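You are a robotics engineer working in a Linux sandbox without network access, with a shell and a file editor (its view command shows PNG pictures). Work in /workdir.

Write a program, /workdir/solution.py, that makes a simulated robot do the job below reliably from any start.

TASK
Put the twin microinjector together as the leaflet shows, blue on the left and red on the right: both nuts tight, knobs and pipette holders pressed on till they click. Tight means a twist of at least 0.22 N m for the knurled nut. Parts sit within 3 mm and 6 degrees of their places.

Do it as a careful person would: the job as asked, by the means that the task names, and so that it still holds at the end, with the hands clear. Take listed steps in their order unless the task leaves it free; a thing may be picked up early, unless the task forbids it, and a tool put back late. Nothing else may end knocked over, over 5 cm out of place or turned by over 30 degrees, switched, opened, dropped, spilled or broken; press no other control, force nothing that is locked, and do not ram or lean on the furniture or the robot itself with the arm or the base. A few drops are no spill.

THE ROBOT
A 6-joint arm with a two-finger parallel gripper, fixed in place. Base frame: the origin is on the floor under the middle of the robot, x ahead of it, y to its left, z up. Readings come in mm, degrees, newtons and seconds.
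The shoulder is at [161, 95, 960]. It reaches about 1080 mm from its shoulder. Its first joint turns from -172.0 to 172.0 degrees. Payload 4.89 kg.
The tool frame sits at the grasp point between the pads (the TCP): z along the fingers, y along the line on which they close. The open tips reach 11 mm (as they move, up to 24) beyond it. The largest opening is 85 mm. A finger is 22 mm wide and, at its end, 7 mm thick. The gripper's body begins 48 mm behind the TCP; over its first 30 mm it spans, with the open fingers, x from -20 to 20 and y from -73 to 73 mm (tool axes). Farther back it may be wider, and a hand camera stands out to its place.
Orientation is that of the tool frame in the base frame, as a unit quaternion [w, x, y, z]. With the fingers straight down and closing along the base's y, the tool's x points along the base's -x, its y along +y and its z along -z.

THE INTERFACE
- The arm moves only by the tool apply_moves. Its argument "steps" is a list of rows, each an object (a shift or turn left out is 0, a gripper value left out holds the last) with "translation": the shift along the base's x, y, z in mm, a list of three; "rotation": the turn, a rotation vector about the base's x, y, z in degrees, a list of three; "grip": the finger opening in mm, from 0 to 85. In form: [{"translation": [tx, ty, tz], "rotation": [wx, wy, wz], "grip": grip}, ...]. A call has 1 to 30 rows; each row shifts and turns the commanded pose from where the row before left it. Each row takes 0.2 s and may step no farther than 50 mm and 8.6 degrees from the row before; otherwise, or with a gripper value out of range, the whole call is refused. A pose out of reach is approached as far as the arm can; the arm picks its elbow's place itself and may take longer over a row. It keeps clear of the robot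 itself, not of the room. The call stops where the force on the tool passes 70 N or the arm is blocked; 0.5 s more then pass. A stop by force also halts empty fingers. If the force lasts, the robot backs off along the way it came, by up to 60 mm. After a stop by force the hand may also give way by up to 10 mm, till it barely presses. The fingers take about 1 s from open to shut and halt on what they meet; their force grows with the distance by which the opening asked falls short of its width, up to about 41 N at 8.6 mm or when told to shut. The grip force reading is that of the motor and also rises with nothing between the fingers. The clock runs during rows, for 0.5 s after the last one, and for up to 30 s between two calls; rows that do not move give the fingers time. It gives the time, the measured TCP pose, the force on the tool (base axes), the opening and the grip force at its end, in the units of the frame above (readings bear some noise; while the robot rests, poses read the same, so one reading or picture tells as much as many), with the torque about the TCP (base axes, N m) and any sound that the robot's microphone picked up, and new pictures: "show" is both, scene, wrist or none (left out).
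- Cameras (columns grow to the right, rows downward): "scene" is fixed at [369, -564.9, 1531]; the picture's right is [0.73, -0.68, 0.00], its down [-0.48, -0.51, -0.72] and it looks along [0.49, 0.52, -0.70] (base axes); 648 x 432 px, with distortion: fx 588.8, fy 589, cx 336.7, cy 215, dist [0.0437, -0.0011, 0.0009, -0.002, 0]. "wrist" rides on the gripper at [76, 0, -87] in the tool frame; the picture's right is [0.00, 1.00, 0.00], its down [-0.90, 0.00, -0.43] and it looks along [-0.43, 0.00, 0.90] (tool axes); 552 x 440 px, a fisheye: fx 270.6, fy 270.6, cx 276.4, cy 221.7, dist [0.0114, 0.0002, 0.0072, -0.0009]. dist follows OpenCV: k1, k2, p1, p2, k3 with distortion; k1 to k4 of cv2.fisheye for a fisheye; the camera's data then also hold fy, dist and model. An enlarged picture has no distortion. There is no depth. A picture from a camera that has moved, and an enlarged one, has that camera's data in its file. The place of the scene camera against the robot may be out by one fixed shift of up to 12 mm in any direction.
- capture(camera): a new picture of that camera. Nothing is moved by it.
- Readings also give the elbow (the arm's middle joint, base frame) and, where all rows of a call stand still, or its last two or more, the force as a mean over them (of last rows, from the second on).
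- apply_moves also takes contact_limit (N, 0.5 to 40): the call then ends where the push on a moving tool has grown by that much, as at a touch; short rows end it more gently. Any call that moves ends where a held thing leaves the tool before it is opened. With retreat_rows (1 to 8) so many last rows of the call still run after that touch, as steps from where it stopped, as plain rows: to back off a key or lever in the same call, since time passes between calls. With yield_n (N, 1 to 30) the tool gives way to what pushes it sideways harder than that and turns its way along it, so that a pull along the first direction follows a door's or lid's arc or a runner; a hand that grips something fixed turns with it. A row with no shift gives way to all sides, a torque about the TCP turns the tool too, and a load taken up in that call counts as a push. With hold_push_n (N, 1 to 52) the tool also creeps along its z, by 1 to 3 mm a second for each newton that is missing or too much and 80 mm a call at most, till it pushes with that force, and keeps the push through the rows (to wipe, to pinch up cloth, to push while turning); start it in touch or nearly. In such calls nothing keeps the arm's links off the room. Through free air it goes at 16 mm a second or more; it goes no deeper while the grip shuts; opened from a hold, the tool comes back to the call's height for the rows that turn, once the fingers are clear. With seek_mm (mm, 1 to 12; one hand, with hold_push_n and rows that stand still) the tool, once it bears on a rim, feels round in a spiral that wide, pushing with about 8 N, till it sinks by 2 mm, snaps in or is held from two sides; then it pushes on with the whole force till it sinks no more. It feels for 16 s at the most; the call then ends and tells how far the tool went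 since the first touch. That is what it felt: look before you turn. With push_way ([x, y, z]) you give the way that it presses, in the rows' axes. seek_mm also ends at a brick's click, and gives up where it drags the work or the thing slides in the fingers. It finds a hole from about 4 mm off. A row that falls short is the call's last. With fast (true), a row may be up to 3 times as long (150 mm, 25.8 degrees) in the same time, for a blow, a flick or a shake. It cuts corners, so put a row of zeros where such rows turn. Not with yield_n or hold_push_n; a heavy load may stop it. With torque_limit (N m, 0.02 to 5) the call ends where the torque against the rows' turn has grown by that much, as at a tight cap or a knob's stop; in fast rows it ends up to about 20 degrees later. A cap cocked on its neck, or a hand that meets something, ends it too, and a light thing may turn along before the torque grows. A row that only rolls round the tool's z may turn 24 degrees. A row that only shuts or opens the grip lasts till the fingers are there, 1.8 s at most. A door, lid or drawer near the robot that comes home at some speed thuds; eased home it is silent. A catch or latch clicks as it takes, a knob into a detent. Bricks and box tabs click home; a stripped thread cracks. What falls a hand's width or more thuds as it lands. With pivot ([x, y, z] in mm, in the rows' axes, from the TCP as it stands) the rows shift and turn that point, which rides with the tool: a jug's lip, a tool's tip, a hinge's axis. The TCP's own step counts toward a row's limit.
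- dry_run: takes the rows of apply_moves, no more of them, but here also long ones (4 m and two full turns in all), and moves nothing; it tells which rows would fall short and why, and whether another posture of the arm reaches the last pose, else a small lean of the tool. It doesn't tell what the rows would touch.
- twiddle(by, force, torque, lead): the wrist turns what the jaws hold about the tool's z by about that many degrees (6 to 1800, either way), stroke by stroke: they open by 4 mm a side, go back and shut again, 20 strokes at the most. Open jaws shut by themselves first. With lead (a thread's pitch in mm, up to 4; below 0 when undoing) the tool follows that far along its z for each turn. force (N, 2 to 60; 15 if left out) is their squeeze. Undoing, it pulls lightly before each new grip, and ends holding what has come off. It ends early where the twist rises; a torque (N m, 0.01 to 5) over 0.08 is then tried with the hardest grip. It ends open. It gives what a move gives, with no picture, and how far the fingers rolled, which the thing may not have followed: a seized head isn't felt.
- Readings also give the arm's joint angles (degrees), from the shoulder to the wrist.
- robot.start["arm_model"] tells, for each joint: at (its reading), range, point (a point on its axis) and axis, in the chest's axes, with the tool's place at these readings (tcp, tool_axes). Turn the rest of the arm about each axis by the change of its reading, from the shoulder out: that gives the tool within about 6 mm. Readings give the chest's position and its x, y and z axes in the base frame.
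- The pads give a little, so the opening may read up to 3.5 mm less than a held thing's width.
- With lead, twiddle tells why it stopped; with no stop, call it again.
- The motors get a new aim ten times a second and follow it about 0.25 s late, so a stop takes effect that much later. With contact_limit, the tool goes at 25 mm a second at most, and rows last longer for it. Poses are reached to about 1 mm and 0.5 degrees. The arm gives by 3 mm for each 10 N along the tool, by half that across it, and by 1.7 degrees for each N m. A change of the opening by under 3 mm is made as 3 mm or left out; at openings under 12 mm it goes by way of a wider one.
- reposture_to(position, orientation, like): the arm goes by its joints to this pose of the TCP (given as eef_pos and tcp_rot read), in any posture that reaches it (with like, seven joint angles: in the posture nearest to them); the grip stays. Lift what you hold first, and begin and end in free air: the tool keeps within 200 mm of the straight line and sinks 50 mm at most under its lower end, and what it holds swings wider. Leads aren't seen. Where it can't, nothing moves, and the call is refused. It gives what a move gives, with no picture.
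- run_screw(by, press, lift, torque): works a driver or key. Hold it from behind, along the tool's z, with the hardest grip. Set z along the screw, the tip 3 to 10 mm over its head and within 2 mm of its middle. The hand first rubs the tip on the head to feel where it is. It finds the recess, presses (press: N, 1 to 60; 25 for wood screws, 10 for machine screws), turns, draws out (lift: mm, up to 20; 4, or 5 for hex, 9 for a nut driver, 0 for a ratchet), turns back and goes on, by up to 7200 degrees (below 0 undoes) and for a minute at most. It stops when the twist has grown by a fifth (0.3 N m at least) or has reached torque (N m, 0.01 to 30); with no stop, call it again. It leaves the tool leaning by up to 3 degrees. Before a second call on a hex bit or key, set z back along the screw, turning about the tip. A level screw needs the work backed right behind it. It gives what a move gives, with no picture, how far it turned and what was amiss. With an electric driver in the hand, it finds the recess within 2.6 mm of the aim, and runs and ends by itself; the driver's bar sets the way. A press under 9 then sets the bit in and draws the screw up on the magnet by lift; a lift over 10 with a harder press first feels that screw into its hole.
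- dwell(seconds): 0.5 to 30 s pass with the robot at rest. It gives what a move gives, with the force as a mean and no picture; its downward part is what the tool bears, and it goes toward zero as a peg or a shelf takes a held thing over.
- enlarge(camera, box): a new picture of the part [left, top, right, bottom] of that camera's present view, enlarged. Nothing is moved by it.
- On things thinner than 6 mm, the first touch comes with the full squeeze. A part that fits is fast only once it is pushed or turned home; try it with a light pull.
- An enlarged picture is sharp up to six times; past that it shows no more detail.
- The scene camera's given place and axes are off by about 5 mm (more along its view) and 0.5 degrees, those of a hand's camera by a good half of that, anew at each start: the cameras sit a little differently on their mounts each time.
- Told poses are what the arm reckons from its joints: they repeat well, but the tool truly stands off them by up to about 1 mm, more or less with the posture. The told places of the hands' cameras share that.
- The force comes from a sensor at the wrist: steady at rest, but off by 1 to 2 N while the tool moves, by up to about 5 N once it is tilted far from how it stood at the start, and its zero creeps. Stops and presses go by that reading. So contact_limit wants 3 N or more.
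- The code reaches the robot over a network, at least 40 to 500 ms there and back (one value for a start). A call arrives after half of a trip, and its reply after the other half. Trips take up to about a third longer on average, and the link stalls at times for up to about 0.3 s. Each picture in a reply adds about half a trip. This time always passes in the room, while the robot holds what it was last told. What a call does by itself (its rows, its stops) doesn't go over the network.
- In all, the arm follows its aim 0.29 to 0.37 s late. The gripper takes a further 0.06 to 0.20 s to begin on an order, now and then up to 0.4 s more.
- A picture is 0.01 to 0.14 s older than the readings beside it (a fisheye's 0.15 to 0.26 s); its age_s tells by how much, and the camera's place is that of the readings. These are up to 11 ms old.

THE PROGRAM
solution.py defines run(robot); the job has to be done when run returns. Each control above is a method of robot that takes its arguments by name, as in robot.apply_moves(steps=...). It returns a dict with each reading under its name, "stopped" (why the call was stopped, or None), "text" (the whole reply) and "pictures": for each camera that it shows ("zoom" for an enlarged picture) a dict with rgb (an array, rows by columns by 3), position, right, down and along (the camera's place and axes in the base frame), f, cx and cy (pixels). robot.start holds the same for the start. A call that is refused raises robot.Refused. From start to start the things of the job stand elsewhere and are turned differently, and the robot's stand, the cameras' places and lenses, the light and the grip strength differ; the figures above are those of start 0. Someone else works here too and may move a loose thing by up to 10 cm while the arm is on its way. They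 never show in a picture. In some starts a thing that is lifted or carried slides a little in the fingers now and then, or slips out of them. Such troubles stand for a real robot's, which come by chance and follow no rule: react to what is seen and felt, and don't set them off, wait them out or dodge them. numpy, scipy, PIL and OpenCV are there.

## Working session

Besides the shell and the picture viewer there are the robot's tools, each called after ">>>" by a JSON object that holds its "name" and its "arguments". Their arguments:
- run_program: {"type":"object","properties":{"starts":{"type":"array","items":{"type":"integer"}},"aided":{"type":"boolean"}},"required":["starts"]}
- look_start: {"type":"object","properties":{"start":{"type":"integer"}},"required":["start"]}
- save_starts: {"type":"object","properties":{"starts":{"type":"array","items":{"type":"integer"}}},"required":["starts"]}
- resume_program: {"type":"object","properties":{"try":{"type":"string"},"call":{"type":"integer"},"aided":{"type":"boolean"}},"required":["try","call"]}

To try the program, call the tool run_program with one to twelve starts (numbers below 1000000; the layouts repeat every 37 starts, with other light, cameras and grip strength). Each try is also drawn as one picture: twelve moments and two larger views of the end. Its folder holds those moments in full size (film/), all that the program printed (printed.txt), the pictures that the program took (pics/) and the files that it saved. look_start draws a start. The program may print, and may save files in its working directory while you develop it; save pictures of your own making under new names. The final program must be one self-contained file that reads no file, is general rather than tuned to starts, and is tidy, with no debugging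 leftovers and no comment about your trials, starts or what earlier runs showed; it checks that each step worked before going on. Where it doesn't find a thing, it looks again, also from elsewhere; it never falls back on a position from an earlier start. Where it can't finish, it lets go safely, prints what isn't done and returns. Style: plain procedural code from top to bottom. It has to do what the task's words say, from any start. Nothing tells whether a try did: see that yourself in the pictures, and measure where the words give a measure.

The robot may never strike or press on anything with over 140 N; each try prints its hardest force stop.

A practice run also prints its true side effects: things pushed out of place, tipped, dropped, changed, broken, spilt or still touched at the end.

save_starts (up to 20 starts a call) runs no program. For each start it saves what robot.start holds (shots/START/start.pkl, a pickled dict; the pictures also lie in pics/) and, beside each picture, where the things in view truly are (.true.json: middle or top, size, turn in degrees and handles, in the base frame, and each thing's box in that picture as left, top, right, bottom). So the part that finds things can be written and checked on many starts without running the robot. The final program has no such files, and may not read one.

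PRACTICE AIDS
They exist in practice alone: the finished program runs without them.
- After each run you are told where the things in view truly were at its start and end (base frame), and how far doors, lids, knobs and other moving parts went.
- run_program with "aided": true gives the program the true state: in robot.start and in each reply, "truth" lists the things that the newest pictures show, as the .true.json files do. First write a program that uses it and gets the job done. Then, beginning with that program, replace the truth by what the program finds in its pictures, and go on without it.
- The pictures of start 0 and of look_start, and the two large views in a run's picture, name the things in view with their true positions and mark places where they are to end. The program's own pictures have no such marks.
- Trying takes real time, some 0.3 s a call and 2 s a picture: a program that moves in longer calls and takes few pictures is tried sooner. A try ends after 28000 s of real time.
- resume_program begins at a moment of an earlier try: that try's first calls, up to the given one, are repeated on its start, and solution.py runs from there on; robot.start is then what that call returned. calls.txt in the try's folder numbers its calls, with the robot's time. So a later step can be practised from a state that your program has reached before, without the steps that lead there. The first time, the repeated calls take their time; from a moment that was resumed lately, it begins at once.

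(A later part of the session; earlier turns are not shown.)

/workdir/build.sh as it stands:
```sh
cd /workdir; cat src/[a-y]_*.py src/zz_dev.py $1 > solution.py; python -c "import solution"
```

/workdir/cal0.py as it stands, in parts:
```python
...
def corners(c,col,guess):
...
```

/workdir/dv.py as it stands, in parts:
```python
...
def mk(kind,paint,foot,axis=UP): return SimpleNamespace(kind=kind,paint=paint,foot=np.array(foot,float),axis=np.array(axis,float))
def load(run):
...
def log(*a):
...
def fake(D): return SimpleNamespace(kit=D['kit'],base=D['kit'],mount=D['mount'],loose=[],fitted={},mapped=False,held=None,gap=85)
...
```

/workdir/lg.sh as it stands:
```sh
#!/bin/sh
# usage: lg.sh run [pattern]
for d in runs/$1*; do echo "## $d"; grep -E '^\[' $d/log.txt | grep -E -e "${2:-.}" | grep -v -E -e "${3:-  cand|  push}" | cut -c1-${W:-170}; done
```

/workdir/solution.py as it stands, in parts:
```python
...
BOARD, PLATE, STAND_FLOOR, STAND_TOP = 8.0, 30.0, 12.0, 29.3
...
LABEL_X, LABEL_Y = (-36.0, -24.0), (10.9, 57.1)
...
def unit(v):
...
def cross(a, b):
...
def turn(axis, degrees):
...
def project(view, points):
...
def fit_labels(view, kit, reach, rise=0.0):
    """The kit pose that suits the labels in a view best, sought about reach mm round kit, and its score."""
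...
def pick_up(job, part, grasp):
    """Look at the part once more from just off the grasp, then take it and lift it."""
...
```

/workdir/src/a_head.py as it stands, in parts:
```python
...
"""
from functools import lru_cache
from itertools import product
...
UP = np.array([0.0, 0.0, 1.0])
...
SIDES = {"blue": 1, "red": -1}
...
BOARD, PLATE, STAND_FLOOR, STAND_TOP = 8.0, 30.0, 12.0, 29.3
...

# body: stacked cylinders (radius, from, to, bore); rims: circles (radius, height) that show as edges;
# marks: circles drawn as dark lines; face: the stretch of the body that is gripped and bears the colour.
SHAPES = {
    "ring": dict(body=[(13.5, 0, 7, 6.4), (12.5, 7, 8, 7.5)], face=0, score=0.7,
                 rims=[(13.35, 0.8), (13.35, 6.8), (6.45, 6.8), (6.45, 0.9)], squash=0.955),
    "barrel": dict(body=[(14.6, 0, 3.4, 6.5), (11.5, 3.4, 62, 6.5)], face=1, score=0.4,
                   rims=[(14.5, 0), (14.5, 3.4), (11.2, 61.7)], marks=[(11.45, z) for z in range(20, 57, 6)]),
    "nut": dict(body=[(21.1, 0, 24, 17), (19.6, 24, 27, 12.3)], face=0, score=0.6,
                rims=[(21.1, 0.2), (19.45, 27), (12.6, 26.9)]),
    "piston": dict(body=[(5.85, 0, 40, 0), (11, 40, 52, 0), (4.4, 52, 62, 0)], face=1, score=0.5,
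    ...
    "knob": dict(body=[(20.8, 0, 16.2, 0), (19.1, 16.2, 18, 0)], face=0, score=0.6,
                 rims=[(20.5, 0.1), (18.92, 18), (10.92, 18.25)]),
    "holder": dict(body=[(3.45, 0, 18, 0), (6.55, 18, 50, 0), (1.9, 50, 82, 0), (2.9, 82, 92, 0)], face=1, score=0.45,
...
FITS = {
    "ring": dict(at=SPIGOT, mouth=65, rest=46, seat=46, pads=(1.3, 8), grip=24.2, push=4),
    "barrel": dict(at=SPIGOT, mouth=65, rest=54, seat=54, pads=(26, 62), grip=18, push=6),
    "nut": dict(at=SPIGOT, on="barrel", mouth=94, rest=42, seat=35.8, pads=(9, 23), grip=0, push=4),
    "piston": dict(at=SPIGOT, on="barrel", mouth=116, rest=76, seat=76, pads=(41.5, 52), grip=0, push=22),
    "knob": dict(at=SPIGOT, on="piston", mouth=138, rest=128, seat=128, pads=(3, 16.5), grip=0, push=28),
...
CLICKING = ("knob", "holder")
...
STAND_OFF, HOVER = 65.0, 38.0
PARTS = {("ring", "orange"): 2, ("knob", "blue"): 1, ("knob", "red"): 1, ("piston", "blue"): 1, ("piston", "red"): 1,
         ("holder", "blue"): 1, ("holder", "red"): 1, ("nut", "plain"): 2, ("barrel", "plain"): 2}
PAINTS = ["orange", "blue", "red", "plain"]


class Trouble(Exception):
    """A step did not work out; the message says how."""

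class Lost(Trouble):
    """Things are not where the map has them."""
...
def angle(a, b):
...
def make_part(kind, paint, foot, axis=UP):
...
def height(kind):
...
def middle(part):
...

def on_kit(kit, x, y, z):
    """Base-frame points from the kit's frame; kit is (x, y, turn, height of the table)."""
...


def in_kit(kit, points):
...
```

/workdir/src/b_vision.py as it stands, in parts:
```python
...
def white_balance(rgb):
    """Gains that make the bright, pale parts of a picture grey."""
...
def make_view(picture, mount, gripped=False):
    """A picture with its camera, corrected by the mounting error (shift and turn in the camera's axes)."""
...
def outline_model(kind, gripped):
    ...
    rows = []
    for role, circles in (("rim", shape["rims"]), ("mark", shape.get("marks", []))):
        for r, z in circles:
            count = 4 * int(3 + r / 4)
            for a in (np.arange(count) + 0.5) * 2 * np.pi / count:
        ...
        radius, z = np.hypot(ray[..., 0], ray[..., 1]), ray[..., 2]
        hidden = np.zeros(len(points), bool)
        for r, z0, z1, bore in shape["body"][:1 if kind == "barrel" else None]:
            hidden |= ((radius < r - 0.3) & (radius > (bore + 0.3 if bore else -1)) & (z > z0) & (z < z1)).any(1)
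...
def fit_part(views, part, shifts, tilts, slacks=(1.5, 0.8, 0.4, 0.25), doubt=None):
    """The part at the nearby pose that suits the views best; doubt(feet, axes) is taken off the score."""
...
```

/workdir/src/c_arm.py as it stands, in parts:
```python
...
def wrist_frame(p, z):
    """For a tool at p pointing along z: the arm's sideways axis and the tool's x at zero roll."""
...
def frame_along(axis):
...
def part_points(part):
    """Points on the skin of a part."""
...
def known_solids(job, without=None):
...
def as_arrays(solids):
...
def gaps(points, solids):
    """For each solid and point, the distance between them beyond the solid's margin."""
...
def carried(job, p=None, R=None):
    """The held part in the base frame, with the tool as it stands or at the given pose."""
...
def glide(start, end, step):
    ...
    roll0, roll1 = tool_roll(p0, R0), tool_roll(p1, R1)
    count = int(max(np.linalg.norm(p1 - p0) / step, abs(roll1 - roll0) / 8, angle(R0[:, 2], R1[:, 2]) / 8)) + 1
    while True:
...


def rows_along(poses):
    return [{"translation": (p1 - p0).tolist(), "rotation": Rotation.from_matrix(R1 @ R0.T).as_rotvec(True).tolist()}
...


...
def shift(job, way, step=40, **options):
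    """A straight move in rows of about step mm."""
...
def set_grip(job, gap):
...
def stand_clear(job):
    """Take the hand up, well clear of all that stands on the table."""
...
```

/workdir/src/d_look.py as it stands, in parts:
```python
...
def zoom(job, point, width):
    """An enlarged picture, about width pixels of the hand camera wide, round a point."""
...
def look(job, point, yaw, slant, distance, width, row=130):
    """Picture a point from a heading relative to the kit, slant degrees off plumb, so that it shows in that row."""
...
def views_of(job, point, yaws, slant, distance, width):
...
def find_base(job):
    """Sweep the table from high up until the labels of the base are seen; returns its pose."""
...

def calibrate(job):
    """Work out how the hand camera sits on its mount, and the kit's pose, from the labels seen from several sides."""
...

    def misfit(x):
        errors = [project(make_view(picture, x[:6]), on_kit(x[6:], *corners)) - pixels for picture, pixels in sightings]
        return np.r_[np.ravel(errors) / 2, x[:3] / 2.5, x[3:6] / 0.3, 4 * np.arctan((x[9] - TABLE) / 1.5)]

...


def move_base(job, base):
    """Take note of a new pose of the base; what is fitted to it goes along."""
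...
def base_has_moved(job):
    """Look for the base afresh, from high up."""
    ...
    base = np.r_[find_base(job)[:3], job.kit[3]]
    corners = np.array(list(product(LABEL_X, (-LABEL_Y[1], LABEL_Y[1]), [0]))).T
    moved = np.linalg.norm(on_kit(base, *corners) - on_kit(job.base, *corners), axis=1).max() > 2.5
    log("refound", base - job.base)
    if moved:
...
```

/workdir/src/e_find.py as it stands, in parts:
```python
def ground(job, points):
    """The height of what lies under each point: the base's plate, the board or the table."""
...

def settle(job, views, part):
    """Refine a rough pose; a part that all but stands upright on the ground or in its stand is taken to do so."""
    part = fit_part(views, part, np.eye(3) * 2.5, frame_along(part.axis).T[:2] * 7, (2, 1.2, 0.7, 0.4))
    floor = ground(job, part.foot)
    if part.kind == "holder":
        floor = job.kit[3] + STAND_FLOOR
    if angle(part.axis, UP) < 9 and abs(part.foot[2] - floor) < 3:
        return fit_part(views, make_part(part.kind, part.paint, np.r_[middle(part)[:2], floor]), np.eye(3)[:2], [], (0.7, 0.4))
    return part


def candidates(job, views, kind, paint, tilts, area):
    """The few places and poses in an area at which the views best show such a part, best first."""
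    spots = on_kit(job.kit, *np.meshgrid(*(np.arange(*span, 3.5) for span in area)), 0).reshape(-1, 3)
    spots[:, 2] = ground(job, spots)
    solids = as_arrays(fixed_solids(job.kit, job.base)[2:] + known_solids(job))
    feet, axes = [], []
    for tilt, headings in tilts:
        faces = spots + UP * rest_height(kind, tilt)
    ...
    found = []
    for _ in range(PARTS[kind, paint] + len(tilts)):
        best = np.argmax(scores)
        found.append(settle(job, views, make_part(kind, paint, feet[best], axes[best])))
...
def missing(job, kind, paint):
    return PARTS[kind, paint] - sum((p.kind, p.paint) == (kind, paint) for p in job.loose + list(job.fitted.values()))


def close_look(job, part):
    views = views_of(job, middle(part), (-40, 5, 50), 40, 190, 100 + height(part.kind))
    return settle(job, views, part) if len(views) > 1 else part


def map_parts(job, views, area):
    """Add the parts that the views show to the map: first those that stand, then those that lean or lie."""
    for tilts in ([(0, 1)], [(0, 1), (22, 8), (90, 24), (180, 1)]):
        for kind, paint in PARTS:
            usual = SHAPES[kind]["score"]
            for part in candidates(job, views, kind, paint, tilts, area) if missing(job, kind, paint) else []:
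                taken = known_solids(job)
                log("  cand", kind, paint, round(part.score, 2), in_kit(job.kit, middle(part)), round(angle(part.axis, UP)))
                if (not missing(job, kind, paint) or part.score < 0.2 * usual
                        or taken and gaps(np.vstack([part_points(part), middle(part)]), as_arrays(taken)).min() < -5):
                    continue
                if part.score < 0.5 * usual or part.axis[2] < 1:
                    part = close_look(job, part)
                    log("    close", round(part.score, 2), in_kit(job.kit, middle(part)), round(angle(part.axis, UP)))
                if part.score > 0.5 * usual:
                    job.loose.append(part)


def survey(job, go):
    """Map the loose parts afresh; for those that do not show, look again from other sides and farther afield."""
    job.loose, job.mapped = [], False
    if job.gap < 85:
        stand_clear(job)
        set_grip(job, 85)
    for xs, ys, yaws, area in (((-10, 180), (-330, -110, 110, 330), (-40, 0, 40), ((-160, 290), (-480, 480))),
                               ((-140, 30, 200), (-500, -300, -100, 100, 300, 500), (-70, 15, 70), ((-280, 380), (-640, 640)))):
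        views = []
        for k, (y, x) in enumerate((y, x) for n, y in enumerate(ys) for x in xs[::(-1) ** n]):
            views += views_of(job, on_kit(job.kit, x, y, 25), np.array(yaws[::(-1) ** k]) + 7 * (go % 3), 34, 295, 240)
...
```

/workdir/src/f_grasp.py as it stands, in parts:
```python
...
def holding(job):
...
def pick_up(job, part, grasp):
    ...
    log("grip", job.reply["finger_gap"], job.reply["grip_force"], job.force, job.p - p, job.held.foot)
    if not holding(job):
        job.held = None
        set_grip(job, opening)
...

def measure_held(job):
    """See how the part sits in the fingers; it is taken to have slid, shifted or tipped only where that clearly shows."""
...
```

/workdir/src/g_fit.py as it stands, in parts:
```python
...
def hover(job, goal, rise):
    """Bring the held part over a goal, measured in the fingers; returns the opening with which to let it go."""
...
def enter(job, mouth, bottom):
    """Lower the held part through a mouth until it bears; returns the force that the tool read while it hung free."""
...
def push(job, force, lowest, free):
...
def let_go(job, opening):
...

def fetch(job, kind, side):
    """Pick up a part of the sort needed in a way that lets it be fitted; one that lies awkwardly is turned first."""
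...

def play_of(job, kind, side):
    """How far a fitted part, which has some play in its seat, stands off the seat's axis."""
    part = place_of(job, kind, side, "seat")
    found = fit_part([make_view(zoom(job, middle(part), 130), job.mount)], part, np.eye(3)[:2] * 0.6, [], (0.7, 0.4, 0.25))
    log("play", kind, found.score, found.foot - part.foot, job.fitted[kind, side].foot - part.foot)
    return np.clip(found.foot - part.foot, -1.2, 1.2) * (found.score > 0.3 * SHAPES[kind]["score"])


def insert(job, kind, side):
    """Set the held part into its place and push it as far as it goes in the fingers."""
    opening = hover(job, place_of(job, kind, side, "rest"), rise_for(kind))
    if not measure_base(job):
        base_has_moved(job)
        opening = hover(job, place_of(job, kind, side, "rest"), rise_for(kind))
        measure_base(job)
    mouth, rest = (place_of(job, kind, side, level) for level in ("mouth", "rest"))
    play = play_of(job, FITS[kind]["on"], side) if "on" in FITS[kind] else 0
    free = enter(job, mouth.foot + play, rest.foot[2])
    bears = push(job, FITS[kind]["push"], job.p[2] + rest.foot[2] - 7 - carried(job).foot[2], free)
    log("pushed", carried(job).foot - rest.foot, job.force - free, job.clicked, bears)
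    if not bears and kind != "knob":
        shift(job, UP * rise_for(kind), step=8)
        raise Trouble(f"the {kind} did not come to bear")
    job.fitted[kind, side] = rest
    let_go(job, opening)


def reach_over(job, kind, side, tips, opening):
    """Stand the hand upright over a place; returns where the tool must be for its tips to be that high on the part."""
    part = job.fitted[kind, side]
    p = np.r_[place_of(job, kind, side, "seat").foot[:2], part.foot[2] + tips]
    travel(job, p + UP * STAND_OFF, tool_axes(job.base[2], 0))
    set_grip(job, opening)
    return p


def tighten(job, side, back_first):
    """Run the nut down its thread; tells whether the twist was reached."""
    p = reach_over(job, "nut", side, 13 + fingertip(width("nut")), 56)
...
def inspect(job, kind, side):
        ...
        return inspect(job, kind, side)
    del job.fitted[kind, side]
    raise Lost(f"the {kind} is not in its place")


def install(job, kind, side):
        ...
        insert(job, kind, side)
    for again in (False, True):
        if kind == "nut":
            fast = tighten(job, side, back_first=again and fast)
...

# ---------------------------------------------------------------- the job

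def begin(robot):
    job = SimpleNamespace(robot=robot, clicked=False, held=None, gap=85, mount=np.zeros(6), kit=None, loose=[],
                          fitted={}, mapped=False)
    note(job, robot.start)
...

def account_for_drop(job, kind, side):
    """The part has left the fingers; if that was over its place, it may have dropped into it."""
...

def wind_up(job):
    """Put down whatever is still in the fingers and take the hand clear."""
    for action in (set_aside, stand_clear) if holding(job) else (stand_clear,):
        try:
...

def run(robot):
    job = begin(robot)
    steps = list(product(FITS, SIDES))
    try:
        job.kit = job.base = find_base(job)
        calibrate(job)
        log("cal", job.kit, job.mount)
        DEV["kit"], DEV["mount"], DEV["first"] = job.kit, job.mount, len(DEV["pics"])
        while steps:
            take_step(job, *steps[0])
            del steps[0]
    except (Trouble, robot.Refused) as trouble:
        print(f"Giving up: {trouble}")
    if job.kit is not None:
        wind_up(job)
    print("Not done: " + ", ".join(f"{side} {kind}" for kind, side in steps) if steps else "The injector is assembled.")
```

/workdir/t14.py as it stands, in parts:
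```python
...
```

```bash
cd /workdir && cp -r src src_v2 && python - <<'E'
def edit(f,*pairs):
    s=open(f).read()
    for a,b in pairs:
        assert s.count(a)==1,(f,a,s.count(a))
        s=s.replace(a,b)
    open(f,'w').write(s)
def between(f,a,b):
    s=open(f).read();return s[s.index(a):s.index(b)] if b else s[s.index(a):]
edit('src/a_head.py',
 ('''# body: stacked cylinders (radius, from, to, bore); rims: circles (radius, height) that show as edges;
# marks: circles drawn as dark lines; face: the stretch of the body that is gripped and bears the colour.''',
  '''# body: stacked cylinders (radius, from, to, bore); rims: circles (radius, height) that show as edges; soles: those
# that show from below only; marks: circles drawn as dark lines; face: the stretch of the body that is gripped and
# bears the colour; score: how well a clear view of the part matches.'''),
 ('rims=[(21.1, 0.2), (19.45, 27), (12.6, 26.9)]),','rims=[(21.1, 0.2), (19.45, 27), (12.6, 26.9)], soles=[(17.5, 0)]),'),
 ('rims=[(20.5, 0.1), (18.92, 18), (10.92, 18.25)]),','rims=[(20.5, 0.1), (18.92, 18), (10.92, 18.25)], soles=[(19.5, 0), (4.9, 0.2)]),'),
 ('squash=0.955','squash=0.94'),('grip=24.2','grip=23.3'),
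 ('PAINTS = ["orange", "blue", "red", "plain"]\n','''PAINTS = ["orange", "blue", "red", "plain"]
# Ways for a loose part to rest: (tilt, how many headings to try).
STANDING = [(0, 1)]
ANY_WAY = [(0, 1), (22, 8), (90, 24), (180, 1)]
'''),
 ('''def on_kit(kit, x, y, z):''','''def upended(part):
    return make_part(part.kind, part.paint, part.foot + part.axis * height(part.kind), -part.axis)


def on_kit(kit, x, y, z):'''))
edit('src/b_vision.py',
 ('''    for role, circles in (("rim", shape["rims"]), ("mark", shape.get("marks", []))):
        for r, z in circles:
''','''    for role in ("rim", "sole", "mark"):
        for r, z in shape.get(role + "s", []):
'''),
 ('''        hidden = np.zeros(len(points), bool)
''','''        hidden = (role == "sole") & (elevation > -0.1)
'''))
f='src/e_find.py'
edit(f,
 (between(f,'def settle(','def candidates('),'''def settle(job, views, part):
    """Refine a rough pose; a part that all but stands upright on the ground or in its stand is taken to do so."""
    part = fit_part(views, part, np.eye(3) * 2.5, frame_along(part.axis).T[:2] * 7, (2, 1.2, 0.7, 0.4))
    floor = job.kit[3] + STAND_FLOOR if part.kind == "holder" else ground(job, part.foot)
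    if angle(part.axis, UP) < 9 and abs(part.foot[2] - floor) < 3:
        upright = make_part(part.kind, part.paint, np.r_[middle(part)[:2], floor])
        return fit_part(views, upright, np.eye(3)[:2], [], (0.7, 0.4))
    return part


def best_way_up(job, views, part):
    """The part as found or end for end, whichever suits the views better; a ring is the same either way."""
    if part.kind == "ring":
        return part if part.axis[2] >= 0 else settle(job, views, upended(part))
    return max(part, settle(job, views, upended(part)), key=lambda pose: pose.score)


'''),
 ('''    for _ in range(PARTS[kind, paint] + len(tilts)):
''','''    for _ in range(min(PARTS[kind, paint] + len(tilts), len(feet))):
'''),
 (between(f,'def close_look(','def survey('),'''def close_look(job, part):
    """Find out from close by, and from three sides, how a part rests."""
    views = views_of(job, middle(part), (-40, 5, 50), 40, 190, 100 + height(part.kind))
    if len(views) < 2:
        return None
    area = in_kit(job.kit, middle(part))[:2, None] + [-20, 20]
    poses = [settle(job, views, part)] + candidates(job, views, part.kind, part.paint, ANY_WAY, area)
    part = best_way_up(job, views, max(poses, key=lambda pose: pose.score))
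    log("    close", round(part.score, 2), in_kit(job.kit, middle(part)), round(angle(part.axis, UP)), truth_of(part))
    return part


def overlaps(job, part):
    taken = known_solids(job)
    return bool(taken) and gaps(np.vstack([part_points(part), middle(part)]), as_arrays(taken)).min() < -5


def map_parts(job, views, area):
    """Add the parts that the views show to the map: first those that stand, then those that lean or lie."""
    for tilts, (kind, paint) in product((STANDING, ANY_WAY), PARTS):
        usual = SHAPES[kind]["score"]
        for part in candidates(job, views, kind, paint, tilts, area) if missing(job, kind, paint) else []:
            log("  cand", kind, paint, round(part.score, 2), in_kit(job.kit, middle(part)), round(angle(part.axis, UP)))
            if not missing(job, kind, paint) or part.score < 0.2 * usual or overlaps(job, part):
                continue
            part = best_way_up(job, views, part)
            if part.score < 0.6 * usual or part.axis[2] < 1:
                part = close_look(job, part) or part
            if part.score > 0.55 * usual and not overlaps(job, part):
                job.loose.append(part)


'''))
f='src/f_grasp.py'
edit(f,(between(f,'''    if not holding(job):
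        job.held = None''','def measure_held('),'''    stop = holding(job) and shift(job, UP * 30, step=8)
    if not holding(job):
        job.held = None
        set_grip(job, opening)
        shift(job, -STAND_OFF * R[:, 2])
        raise Lost(f"the {part.kind} did not come up with the fingers")
    if stop:
        raise Trouble(f"the lift was cut short: {stop}")


'''))
f='src/g_fit.py'
edit(f,
 ('''            job.loose.append(part)
            if part.score < 0.5 * SHAPES[part.kind]["score"]:
                raise Lost(f"the {part.kind} did not stay where it was put down")
            return
''','''            if not part or part.score < 0.55 * SHAPES[goal.kind]["score"]:
                job.loose.append(goal)
                raise Lost(f"the {goal.kind} did not stay where it was put down")
            job.loose.append(part)
            return
'''),
 (between(f,'def play_of(','def reach_over('),'''def play_of(job, kind, side):
    """How far a fitted part, which has some play in its seat, stands off the seat's axis; None if it does not show."""
    part = place_of(job, kind, side, "seat")
    found = fit_part([make_view(zoom(job, middle(part), 130), job.mount)], part, np.eye(3)[:2] * 0.6, [], (0.7, 0.4, 0.25))
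    log("play", kind, found.score, found.foot - part.foot, job.fitted[kind, side].foot - part.foot)
    play = found.foot - part.foot
    return play if found.score > 0.5 * SHAPES[kind]["score"] and np.linalg.norm(play) < 2.5 else None


def line_up(job, kind, side):
    """Bring the held part over its place; returns the point where it enters and the opening with which to let it go."""
    for last_go in (False, True):
        opening = hover(job, place_of(job, kind, side, "rest"), rise_for(kind))
        labels_seen = measure_base(job)
        play = play_of(job, FITS[kind]["on"], side) if "on" in FITS[kind] else np.zeros(3)
        if last_go or labels_seen and play is not None:
            return place_of(job, kind, side, "mouth").foot + (0 if play is None else np.clip(play, -1.2, 1.2)), opening
        if not labels_seen:
            base_has_moved(job)
        if play is None:
            inspect(job, FITS[kind]["on"], side)


def insert(job, kind, side):
    """Set the held part into its place and push it as far as it goes in the fingers."""
    mouth, opening = line_up(job, kind, side)
    rest = place_of(job, kind, side, "rest")
    free = enter(job, mouth, rest.foot[2])
    bears = push(job, FITS[kind]["push"], job.p[2] + rest.foot[2] - 7 - carried(job).foot[2], free)
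    log("pushed", carried(job).foot - rest.foot, job.force - free, job.clicked, bears)
    if not bears and kind != "knob" or kind == "nut" and carried(job).foot[2] > rest.foot[2] + 9:
        shift(job, UP * (mouth[2] + HOVER - carried(job).foot[2]), step=8)
        raise Trouble(f"the {kind} did not come to bear where it should")
    job.fitted[kind, side] = rest
    let_go(job, opening)


'''),
 ('''    del job.fitted[kind, side]
''','''    del job.fitted[kind, side]
    job.done.discard((kind, side))
'''),
 (between(f,'''    for again in (False, True):
        if kind == "nut":''','# ---------------------------------------------------------------- the job'),'''    fast = kind != "nut" and (job.clicked or kind not in CLICKING)
    for again in (False, True):
        if kind == "nut":
            fast = tighten(job, side, back_first=fast)
        elif again:
            fast = press(job, kind, side)
        if inspect(job, kind, side) < 2 and fast:
            job.done.add((kind, side))
            return
    raise Trouble(f"the {kind} is not home")


'''),
 ('fitted={}, mapped=False)','fitted={}, done=set(), mapped=False)'),
 (between(f,'def account_for_drop(','def wind_up('),'''def steps_left(job):
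    return [step for step in product(FITS, SIDES) if step not in job.done]


def account_for_drop(job, side):
    """The part has left the fingers; if that was over its place, it may have dropped into it."""
    last = carried(job)
    place, job.held = place_of(job, last.kind, side, "rest"), None
    if np.linalg.norm((last.foot - place.foot)[:2]) > 25 or (last.kind, side) in job.fitted:
        job.mapped = False
    else:
        job.fitted[last.kind, side] = place
        inspect(job, last.kind, side)


def take_step(job, kind, side, go):
    """One go at a step of the leaflet; what has gone astray is looked for first, and a poor grip is taken anew."""
    try:
        if job.held and not holding(job):
            account_for_drop(job, side)
        if job.held and (go % 4 == 3 or job.held.kind != kind):
            set_aside(job)
        if not job.mapped:
            survey(job, go)
        log("====", kind, side)
        install(job, kind, side)
    except Trouble as trouble:
        print(f"{side} {kind}: {trouble}")
        log("TROUBLE", trouble)
        job.mapped = job.mapped and not isinstance(trouble, Lost)


def assemble(job):
    """Work through the leaflet, always at the first step that is not done."""
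    goes = Counter()
    while steps_left(job):
        kind, side = steps_left(job)[0]
        if goes[kind, side] == 12:
            raise Trouble(f"the {side} {kind} cannot be fitted")
        take_step(job, kind, side, goes[kind, side])
        goes[kind, side] += 1


'''),
 (between(f,'def run(robot):',None),'''def run(robot):
    job = begin(robot)
    try:
        job.kit = job.base = find_base(job)
        calibrate(job)
        log("cal", job.kit, job.mount)
        DEV["kit"], DEV["mount"], DEV["first"] = job.kit, job.mount, len(DEV["pics"])
        assemble(job)
    except (Trouble, robot.Refused) as trouble:
        print(f"Giving up: {trouble}")
    if job.kit is not None:
        wind_up(job)
    left = ", ".join(f"{side} {kind}" for kind, side in steps_left(job))
    print(f"Not done: {left}" if left else "The injector is assembled.")
'''))
edit('src/a_head.py',('from functools import lru_cache','from collections import Counter\nfrom functools import lru_cache'))
E
sh build.sh
cat > t16.py <<'E'
from t14 import *
import dv
dv.truth_of=lambda p:''
for run,idx,kind,paint,at in (('022_start0',[278,279,280],'knob','blue',(114.9,85,17)),('022_start10',[180,181,182],'nut','plain',(-98,385,15)),('022_start10',[224,225,226],'nut','plain',(-98,36,19))):
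    D,P=pics(run,idx);V=[make_view(p,D['mount']) for p in P];job=fake(D)
    dv.views_of=lambda *a:V
    t=time.time();p=close_look(job,mk(kind,paint,on_kit(job.kit,*at)-UP*height(kind)/2));print(time.time()-t,middle(p),p.axis)
E
python t16.py; python t13.py 019_start1 | grep -v "^{"
```

```text
    close 0.62 [116.3   85.04  16.37] 179 
2.530411958694458 [916.15  54.29 751.33] [ 0.02 -0.   -1.  ]
    close 0.58 [-97.69 385.4   17.82] 169 
2.309345006942749 [601.83 355.45 752.84] [ 0.19 -0.03 -0.98]
    close 0.44 [-101.01   36.05   20.4 ] 89 
2.267017364501953 [598.94   6.09 755.42] [ 0.71 -0.71  0.01]
before 148.9609375
69.85534429550171 11 peak MB 360.6328125
ring orange 0.6 [ 686.62 -331.44  746.92] 0.0
ring orange 0.55 [ 662.17 -155.44  743.56] 21.9
knob blue 0.56 [800.44 154.41 751.92] 0.0
knob red 0.52 [ 899.26 -409.56  751.92] 0.0
piston blue 0.34 [959.5  246.09 773.92] 0.0
piston red 0.34 [ 953.38 -375.73  773.92] 0.0
holder blue 0.4 [884.75 235.11 792.92] 0.0
holder red 0.38 [ 854.75 -319.75  792.92] 0.0
nut plain 0.45 [784.7  309.97 753.84] 18.4
nut plain 0.42 [ 848.68 -155.67  756.42] 0.0
barrel plain 0.28 [ 738.54 -455.34  773.92] 0.0
```

```bash
cd /workdir && cat > ed.py <<'E'
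def edit(f,*pairs):
    s=open(f).read()
    for a,b in pairs:
        assert s.count(a)==1,(f,a,s.count(a))
        s=s.replace(a,b)
    open(f,'w').write(s)
def between(f,a,b):
    s=open(f).read();return s[s.index(a):s.index(b,s.index(a))] if b else s[s.index(a):]
E
python - <<'E'
from ed import *
edit('src/e_find.py',
 ('''    return PARTS[kind, paint] - sum((p.kind, p.paint) == (kind, paint) for p in job.loose + list(job.fitted.values()))
''','''    known = [*job.loose, *job.fitted.values(), job.held]
    return PARTS[kind, paint] - sum((part.kind, part.paint) == (kind, paint) for part in known if part)
'''),
 ('    if job.gap < 85:\n','    if job.gap < 85 and not job.held:\n'))
edit('src/g_fit.py',
 ('''        if job.held and (go % 4 == 3 or job.held.kind != kind):
            set_aside(job)
        if not job.mapped:
            survey(job, go)
''','''        if not job.mapped:
            survey(job, go)
        if job.held and (go % 4 == 3 or job.held.kind != kind):
            set_aside(job)
'''),
 ('''    """Put down whatever is still in the fingers and take the hand clear."""
''','''    """Put down whatever is still in the fingers, going by the map as it is, and take the hand clear."""
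    job.mapped = True
'''))
E
cat > mkresume.py <<'E'
"""python mkresume.py RUN FIRST_STEP LAST_STEP [extra code] -> ex10.py (practice only)"""
from dv import *
run,first,last=sys.argv[1],int(sys.argv[2]),int(sys.argv[3])
D=pickle.load(open(f'/workdir/runs/{run}/dev.pkl','rb'))
g=white_balance(cv2.imdecode(D['pics'][0]['rgb'],1))
open('ex10.py','w').write(f'''

def _run(robot):
    robot.start = dict(robot.dwell(seconds=0.5), pictures=robot.capture(camera="wrist")["pictures"])
    job = begin(robot)
    job.kit = job.base = np.array({D['kit'].tolist()}); job.mount = np.array({D['mount'].tolist()}); job.gains = np.array({g.tolist()})
    DEV["kit"], DEV["mount"], DEV["first"], DEV["gains"] = job.kit, job.mount, 1, job.gains
    job.gap = int(job.reply["finger_gap"])
    steps = list(product(FITS, SIDES))
    for step in steps[:{first}]:
        job.fitted[step] = place_of(job, *step, "seat")
    job.done = set(steps[:{first}] + steps[{last} + 1:])
    {sys.argv[4] if len(sys.argv) > 4 else "pass"}
    try:
        assemble(job)
    except Trouble as trouble:
        print("Giving up", trouble)
    wind_up(job)
''')
E
python mkresume.py 022_start0 8 8 && sh build.sh ex10.py; sed -n '712,716p' runs/022_start0/calls.txt
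```

```text
712 1552.8 s apply_moves
713 1553.1 s capture
714 1553.7 s enlarge
715 1556.4 s apply_moves
716 1558.8 s apply_moves
```

>>> {"name": "resume_program", "arguments": {"try": "022_start0", "call": 714, "aided": true}}

```text
start 0: the program ran to its end; ended at 1776 s after 109 calls; force stops 0; side effects: none; picture: runs/023_start0/film.png
truly, at the start (base frame, mm): seal ring middle [749.0, 277.0, 747.0], turned 5.0 degrees; injector barrel middle [811.0, 99.0, 774.0], turned 71.0 degrees; blue piston middle [936.0, 335.0, 774.0], turned -32.0 degrees; seal ring middle [921.0, -80.0, 747.0], turned 125.0 degrees; injector barrel middle [997.0, 67.0, 774.0], turned 151.0 degrees; red piston middle [793.0, -337.0, 774.0], turned -111.0 degrees; knurled nut middle [780.0, 185.0, 756.0], turned -101.0 degrees; blue knob middle [971.0, 138.0, 752.0], turned -125.0 degrees; blue pipette holder middle [935.0, 285.0, 793.0], turned -90.0 degrees; knurled nut middle [895.0, -195.0, 756.0], turned -90.0 degrees; red knob middle [959.0, -331.0, 752.0], turned -43.0 degrees; red pipette holder middle [905.0, -270.0, 793.0], turned -90.0 degrees
truly, at the end (base frame, mm): injector barrel middle [816.0, 18.0, 820.0], turned 72.0 degrees; blue piston middle [815.0, 18.0, 842.0], turned -75.0 degrees; injector barrel middle [816.0, -78.0, 820.0], turned 91.0 degrees; red piston middle [816.0, -77.0, 842.0], turned -81.0 degrees; knurled nut middle [816.0, 18.0, 784.0], turned -109.0 degrees; blue knob middle [815.0, 18.0, 872.0], turned 104.0 degrees; blue pipette holder middle [935.0, 285.0, 793.0], turned -90.0 degrees; knurled nut middle [816.0, -78.0, 784.0], turned -77.0 degrees; red knob middle [959.0, -331.0, 752.0], turned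 -43.0 degrees; red pipette holder middle [905.0, -270.0, 793.0], turned -90.0 degrees; injector base middle [800.0, -30.0, 771.0], turned -90.0 degrees; injector kit board middle [875.0, -30.0, 761.0], turned -90.0 degrees
```

```bash
cd /workdir && ./lg.sh 023 | cut -c1-150
```

```text
## runs/023_start0
[58 p28]     close 0.62 [116.33  85.37  16.38] 178 true [916.0, 55.0, 752.0] 180
[58 p28] ==== knob blue
[58 p28] plan knob inf None
[58 p28] plan knob 52.11 (132, 48, 63, 55)
[61 p29] pre knob 0.58 [ 0.03 -0.17  0.  ] [916.21  54.44 751.33] true [916.0, 55.0, 752.0] 180
[64 p29] grip 40.9 39.3 [2.1  0.42 1.66] [ 1.   -0.98  0.47] [ 3.54 -0.   17.1 ]
[68 p29] aside knob [-0.  1.  0.] [ 0.78  0.66 -0.  ]
[76 p32]     close 0.64 [-29.07 181.11  28.37] 90 true [771.0, 151.0, 764.0] 90
[76 p32] plan knob 10.09 (24, 67, -55, 55)
[79 p33] pre knob 0.65 [-0.6  -0.33  0.  ] [770.15 149.97 763.32] true [771.0, 151.0, 764.0] 90
[82 p33] grip 40.2 40.9 [-0.96  2.62 -1.08] [ 0.81  0.73 -0.49] [ 0.42  0.   25.34]
[85 p34] held knob 0.66 [-0.2 -0.1  0.1] -0.1 [815.96  15.73 920.3 ] true [815.0, 16.0, 921.0] 0
[86 p35] base 0.74 [ 0.35 -0.18  0.03  0.  ]
[87 p36] play piston 0.42 [-0.98  0.77  0.  ] [0. 0. 0.]
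[92 p36] aim 3 None [-0.04  0.01 -0.17] 0.31
[94 p36] touch [  0.26   0.01 -11.27] bottom -10.0 [-0.23 -0.28  0.55] [-0.11, 0.01, -0.11]
[99 p36] HEARD snap
[102 p36] pushed [-0.68  0.78 -2.85] [ 0.17 -0.63  1.59] True True
[108 p38] inspect knob blue 0.62 [-0.54  0.45 -0.26] 0.28 true [815.0, 18.0, 872.0] 0
[109 p38] real 283.78 cpu 24.01 sim 1776.3
```

View /workdir/runs/023_start0/film.png

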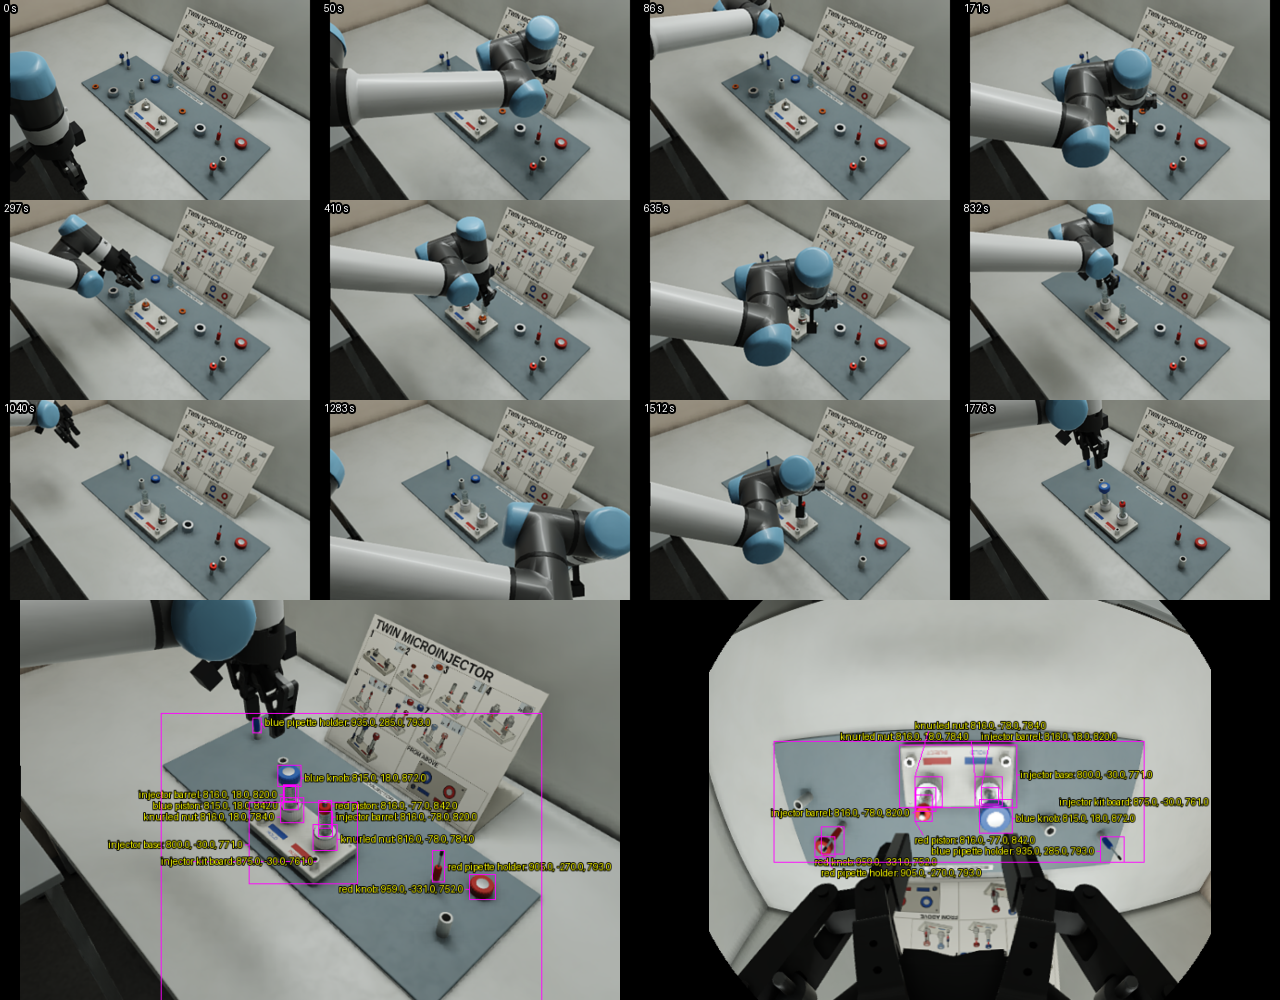

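```bash
cd /workdir; python mkresume.py 022_start10 4 4 && sh build.sh ex10.py
```

```text
(no output)
```

>>> {"name": "resume_program", "arguments": {"try": "022_start10", "call": 405, "aided": true}}

```text
start 10: the program ran to its end; ended at 1192 s after 93 calls; force stops 0; side effects: none; picture: runs/024_start10/film.png
truly, at the start (base frame, mm): seal ring middle [713.0, 358.0, 744.0], turned -180.0 degrees; injector barrel middle [667.0, 178.0, 774.0], turned 81.0 degrees; blue piston middle [867.0, -23.0, 774.0], turned 15.0 degrees; seal ring middle [639.0, -229.0, 747.0], turned 101.0 degrees; injector barrel middle [880.0, -381.0, 774.0], turned -66.0 degrees; red piston middle [700.0, -263.0, 774.0], turned -117.0 degrees; knurled nut middle [652.0, 316.0, 756.0], turned 136.0 degrees; blue knob middle [841.0, 223.0, 752.0], turned -170.0 degrees; blue pipette holder middle [835.0, 285.0, 793.0], turned -90.0 degrees; knurled nut middle [817.0, -217.0, 756.0], turned -40.0 degrees; red knob middle [848.0, -317.0, 752.0], turned 6.0 degrees; red pipette holder middle [805.0, -270.0, 793.0], turned -90.0 degrees; injector base middle [700.0, -30.0, 771.0], turned -90.0 degrees; injector kit board middle [775.0, -30.0, 761.0], turned -90.0 degrees
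truly, at the end (base frame, mm): injector barrel middle [716.0, 18.0, 820.0], turned 66.0 degrees; blue piston middle [867.0, -23.0, 774.0], turned 15.0 degrees; seal ring middle [716.0, -78.0, 785.0], turned 135.0 degrees; injector barrel middle [716.0, -79.0, 820.0], turned -41.0 degrees; red piston middle [700.0, -263.0, 774.0], turned -117.0 degrees; knurled nut middle [602.0, 355.0, 753.0], turned -53.0 degrees; blue knob middle [841.0, 223.0, 752.0], turned -170.0 degrees; blue pipette holder middle [835.0, 285.0, 793.0], turned -90.0 degrees; knurled nut middle [716.0, 18.0, 784.0], turned 10.0 degrees; red knob middle [848.0, -317.0, 752.0], turned 6.0 degrees; red pipette holder middle [805.0, -270.0, 793.0], turned -90.0 degrees; injector base middle [700.0, -30.0, 771.0], turned -90.0 degrees; injector kit board middle [775.0, -30.0, 761.0], turned -90.0 degrees
```

```bash
cd /workdir && ./lg.sh 024 | cut -c1-150
```

```text
## runs/024_start10
[58 p28]     close 0.56 [-97.74 385.37  17.76] 169 true [602.0, 355.0, 753.0] 167
[58 p28] ==== nut blue
[58 p28] plan nut 0.88 (0, 0, 34, 56)
[61 p29] pre nut 0.63 [0.22 0.07 0.  ] [ 817.19 -217.01  756.52] true [817.0, -217.0, 756.0] 0
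[64 p29] grip 41.6 38.2 [-0.5  -0.37 -0.02] [ 0.31 -0.39 -0.14] [ 0.46 -0.   31.38]
[67 p30] held nut 0.6 [-0.2  0.4  0. ] 0.1 [715.76  18.6  880.31] true [716.0, 18.0, 880.0] 0
[68 p31] base 0.76 [0.31 0.14 0.07 0.  ]
[69 p32] play barrel 0.34 [ 0.07 -0.14  0.  ] [0. 0. 0.]
[72 p32] aim 1 None [-0.01  0.31 -0.02] 0.76
[74 p32] touch [ -0.01   0.11 -51.72] bottom -52.0 [-1.29  0.18  0.16] [0.05, -0.07, -0.02]
[78 p32] pushed [ 0.13 -0.01  0.28] [-0.37  0.05  0.32] False True
[85 p32] twiddle [-0.09 -0.35 -1.74] 540.0 None None
[86 p32] twiddle [-0.39 -0.05 -4.94] 540.0 None None
[87 p32] STOP twiddle the twist at the wrist rose to the torque asked for 
[87 p32] twiddle [-0.29 -0.15 -4.94] 0.0 None the twist at the wrist rose to the torque asked for
[92 p34] inspect nut blue 0.48 [-0.24 -0.43  0.34] 0.42 true [716.0, 18.0, 784.0] 0
[93 p34] real 587.54 cpu 24.65 sim 1192.1
```

```bash
cd /workdir && python mkresume.py 022_start10 4 5 && sh build.sh ex10.py
```

```text
(no output)
```

>>> {"name": "resume_program", "arguments": {"try": "022_start10", "call": 405, "aided": true}}

```text
start 10: the program ran to its end; ended at 1417 s after 144 calls; force stops 0; side effects: none; picture: runs/025_start10/film.png
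truly, at the start (base frame, mm): seal ring middle [713.0, 358.0, 744.0], turned -180.0 degrees; injector barrel middle [667.0, 178.0, 774.0], turned 81.0 degrees; blue piston middle [867.0, -23.0, 774.0], turned 15.0 degrees; seal ring middle [639.0, -229.0, 747.0], turned 101.0 degrees; injector barrel middle [880.0, -381.0, 774.0], turned -66.0 degrees; red piston middle [700.0, -263.0, 774.0], turned -117.0 degrees; knurled nut middle [652.0, 316.0, 756.0], turned 136.0 degrees; blue knob middle [841.0, 223.0, 752.0], turned -170.0 degrees; blue pipette holder middle [835.0, 285.0, 793.0], turned -90.0 degrees; knurled nut middle [817.0, -217.0, 756.0], turned -40.0 degrees; red knob middle [848.0, -317.0, 752.0], turned 6.0 degrees; red pipette holder middle [805.0, -270.0, 793.0], turned -90.0 degrees; injector base middle [700.0, -30.0, 771.0], turned -90.0 degrees; injector kit board middle [775.0, -30.0, 761.0], turned -90.0 degrees
truly, at the end (base frame, mm): injector barrel middle [716.0, 17.0, 820.0], turned 66.0 degrees; blue piston middle [867.0, -23.0, 774.0], turned 15.0 degrees; injector barrel middle [717.0, -78.0, 820.0], turned -42.0 degrees; red piston middle [700.0, -263.0, 774.0], turned -117.0 degrees; knurled nut middle [716.0, -78.0, 784.0], turned -160.0 degrees; blue knob middle [841.0, 223.0, 752.0], turned -170.0 degrees; blue pipette holder middle [835.0, 285.0, 793.0], turned -90.0 degrees; knurled nut middle [716.0, 18.0, 784.0], turned 12.0 degrees; red knob middle [848.0, -317.0, 752.0], turned 6.0 degrees; red pipette holder middle [805.0, -270.0, 793.0], turned -90.0 degrees; injector base middle [700.0, -30.0, 771.0], turned -90.0 degrees; injector kit board middle [775.0, -30.0, 761.0], turned -90.0 degrees
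```

```bash
cd /workdir && ./lg.sh 025 | tail -n +16 | cut -c1-150
```

```text
[87 p32] twiddle [ 0.76 -0.07 -3.14] 0.0 None the twist at the wrist rose to the torque asked for
[92 p34] inspect nut blue 0.48 [ 0.37 -0.48  0.13] 0.18 true [716.0, 18.0, 784.0] 0
[92 p34] ==== nut red
[92 p34] plan nut inf None
[92 p34] plan nut 35.33 (116, 53, 17, 56)
[95 p35] pre nut 0.47 [0.65 0.3  0.  ] [602.33 355.81 753.05] true [602.0, 355.0, 753.0] 167
[98 p35] grip 42.1 37.7 [1.85 0.27 0.27] [-0.49 -0.55  0.11] [14.04  0.    8.37]
[101 p35] aside nut [-0.  1.  0.] [0.81 0.45 0.44]
[109 p38]     close 0.52 [-28.45 182.58  29.09] 90 true [671.0, 152.0, 764.0] 90
[109 p38] plan nut 7.92 (24, 66, -46, 56)
[112 p39] pre nut 0.54 [-0.76 -0.26  0.  ] [670.56 152.46 764.12] true [671.0, 152.0, 764.0] 90
[115 p39] grip 41.6 37.9 [ 0.32 -0.91  3.96] [ 0.42  0.8  -0.2 ] [ 7.05  0.   30.76]
[118 p40] held nut 0.55 [-0.6  0.2  0.3] 0.3 [716.51 -78.54 881.17] true [716.0, -79.0, 881.0] 0
[119 p41] base 0.75 [ 0.39 -0.26  0.12  0.  ]
[120 p42] play barrel 0.41 [ 0.47 -0.51  0.  ] [0. 0. 0.]
[123 p42] aim 1 None [ 0.27 -0.1  -0.25] 0.31
[125 p42] touch [  0.27   0.2  -49.95] bottom -52.0 [-1.44  1.58  3.05] [0.1, -0.33, -0.01]
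[129 p42] pushed [ 0.94 -0.41  0.35] [-0.61  0.16  2.39] False True
[136 p42] twiddle [-0.25 -0.54 -2.14] 540.0 None None
[137 p42] twiddle [-0.05 -0.54 -4.84] 540.0 None None
[138 p42] STOP twiddle the twist at the wrist rose to the torque asked for 
[138 p42] twiddle [-0.05 -0.64 -4.94] 17.0 None the twist at the wrist rose to the torque asked for
[143 p44] inspect nut red 0.48 [-0.57 -0.34  0.69] 0.18 true [716.0, -78.0, 784.0] 0
[144 p44] real 1061.27 cpu 29.88 sim 1417.0
```

```bash
cd /workdir && python - <<'E'
from ed import *
f='src/c_arm.py'
edit(f,(between(f,'    count = int(max(np.linalg.norm(p1 - p0) / step','def rows_along('),'''    fewest = int(max(np.linalg.norm(p1 - p0) / step, abs(roll1 - roll0) / 8, angle(R0[:, 2], R1[:, 2]) / 8)) + 1
    for count in range(fewest, fewest + 120):
        poses = []
        for share in np.linspace(0, 1, count + 1):
            p, z = p0 + share * (p1 - p0), unit(R0[:, 2] + share * (R1[:, 2] - R0[:, 2]))
            x = turn(z, roll0 + share * (roll1 - roll0)) @ wrist_frame(p, z)[1]
            poses.append((p, np.stack([x, cross(z, x), z], 1)))
        if all(np.linalg.norm(row["rotation"]) < 8.4 for row in rows_along(poses)):
            return poses[1:]
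    raise Trouble("the wrist would have to whip round")


'''))
f='src/d_look.py'
edit(f,(between(f,'def calibrate(','    def misfit('),'''def sight_labels(job):
    """Pictures of the labels from several sides, each with the pixels of the labels' corners."""
    sightings = []
    for yaw, slant, distance, row in ((0, 20, 300, 130), (-55, 8, 250, 90), (-45, 38, 270, 200), (0, 25, 235, 215),
                                      (45, 38, 270, 200), (55, 8, 250, 90)):
        picture = look(job, on_kit(job.kit, LABEL_X[0], 0, PLATE), yaw, slant, distance, 48000 // distance, row)
        if picture:
            view = make_view(picture, job.mount)
            kit, score = fit_labels(view, job.kit, 5, 4)
            if score > 0.5:
                job.kit = job.base = kit
                sightings.append((picture, project(view, label_corners(kit))))
    return sightings


def calibrate(job):
    """Find the kit, then work out its exact pose and how the hand camera sits on its mount."""
    for _ in range(3):
        job.kit = job.base = find_base(job)
        sightings = sight_labels(job)
        if len(sightings) >= 3:
            break
        stand_clear(job)
    else:
        raise Trouble("the labels of the base cannot be measured")

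'''),
 ('on_kit(x[6:], *corners)) - pixels','label_corners(x[6:])) - pixels'),
 ('''    corners = np.array(list(product(LABEL_X, (-LABEL_Y[1], LABEL_Y[1]), [0]))).T
    moved = np.linalg.norm(on_kit(base, *corners) - on_kit(job.base, *corners), axis=1).max() > 2.5
''','''    moved = np.linalg.norm(label_corners(base) - label_corners(job.base), axis=1).max() > 2.5
'''),
 ('def sight_labels(job):','''def label_corners(kit):
    return np.array([on_kit(kit, x, y * side, PLATE) for x in LABEL_X for y in LABEL_Y for side in (1, -1)])


def sight_labels(job):'''))
f='src/g_fit.py'
edit(f,('''        job.kit = job.base = find_base(job)
''',''),
 (between(f,'def fetch(','def play_of('),'''def rearrange(job, parts):
    """Set one of some awkward parts down in the open, or else a neighbour that is in the way; tells whether it could."""
    def distance(other):
        return min(np.linalg.norm(middle(other) - middle(part)) for part in parts)

    neighbours = sorted((other for other in job.loose if 0 < distance(other) < 100), key=distance)
    for part in parts + neighbours:
        for place in spare_places(job, part):
            grasp = np.linalg.norm(place.foot - part.foot) > 5 and plan_grasp(job, part, place, HOVER)
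            if grasp:
                pick_up(job, part, grasp)
                set_aside(job)
                return True
    return False


def fetch(job, kind, side):
    """Pick up a part of the sort needed, in a way that lets it be fitted."""
    goal = place_of(job, kind, side, "rest")
    for _ in range(4):
        parts = sorted((part for part in job.loose if (part.kind, part.paint) == (kind, goal.paint)),
                       key=lambda part: -SIDES[side] * in_kit(job.kit, part.foot)[1])
        for part in parts:
            grasp = part.axis[2] > -0.5 and plan_grasp(job, part, goal, rise_for(kind))
            if grasp:
                return pick_up(job, part, grasp)
        if not parts or not rearrange(job, parts):
            break
    raise Lost(f"the {kind} cannot be gripped where it is")


'''))
E
cat > final.sh <<'E'
cd /workdir; cat src/[a-y]_*.py | grep -v -E '^\s*(log\(|DEV\[)' > solution.py; python -c "import solution"; grep -n -E "log\(|DEV|truth" solution.py | grep -v "np.log"; wc -l solution.py
E
cat > ex11.py <<'E'


# ---- practice harness: provoke the rarely used branches
_install, _inspect, _push, _plan_grasp, _map_parts, _line_up, _enter = install, inspect, push, plan_grasp, map_parts, line_up, enter
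H = dict(step=None, once=set(), n=Counter())
def once(key):
    first = key not in H["once"]; H["once"].add(key)
    if first: log("INJECT", key)
    return first
def install(job, kind, side):
    H["step"] = kind, side
    if (kind, side) == ("barrel", "red") and once("barrel gone"):
        job.fitted[kind, side] = place_of(job, kind, side, "seat"); job.done.add((kind, side)); return
    _install(job, kind, side)
def line_up(job, kind, side):
    if (kind, side) == ("ring", "red") and once("base moved"):
        move_base(job, job.base + [25, -50, 8, 0])
    return _line_up(job, kind, side)
def inspect(job, kind, side):
    z = _inspect(job, kind, side)
    return 3 if (kind, side) == ("nut", "blue") and once("nut high") else z
def push(job, force, lowest, free):
    if H["step"] == ("holder", "blue") and once("holder weak"): force = 3
    if H["step"] == ("ring", "blue") and once("ring high"): return True
    return _push(job, force, lowest, free)
def enter(job, mouth, bottom):
    if H["step"] == ("holder", "red") and H["n"]["enter"] < 3:
        H["n"]["enter"] += 1; raise Trouble("injected")
    return _enter(job, mouth, bottom)
def plan_grasp(job, part, goal, rise):
    if H["step"] == ("piston", "blue") and (part.kind, part.paint) == H["step"] and "neighbour" not in H["once"]:
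        if any(0 < np.linalg.norm(middle(o) - middle(part)) < 100 for o in job.loose): return None
    elif H["step"] == ("piston", "blue"): once("neighbour")
    return _plan_grasp(job, part, goal, rise)
def map_parts(job, views, area):
    _map_parts(job, views, ((0, 100), (0, 100)) if once("wide survey") else area)
E
sh final.sh; sh build.sh ex11.py
```

```text
1320 solution.py
```

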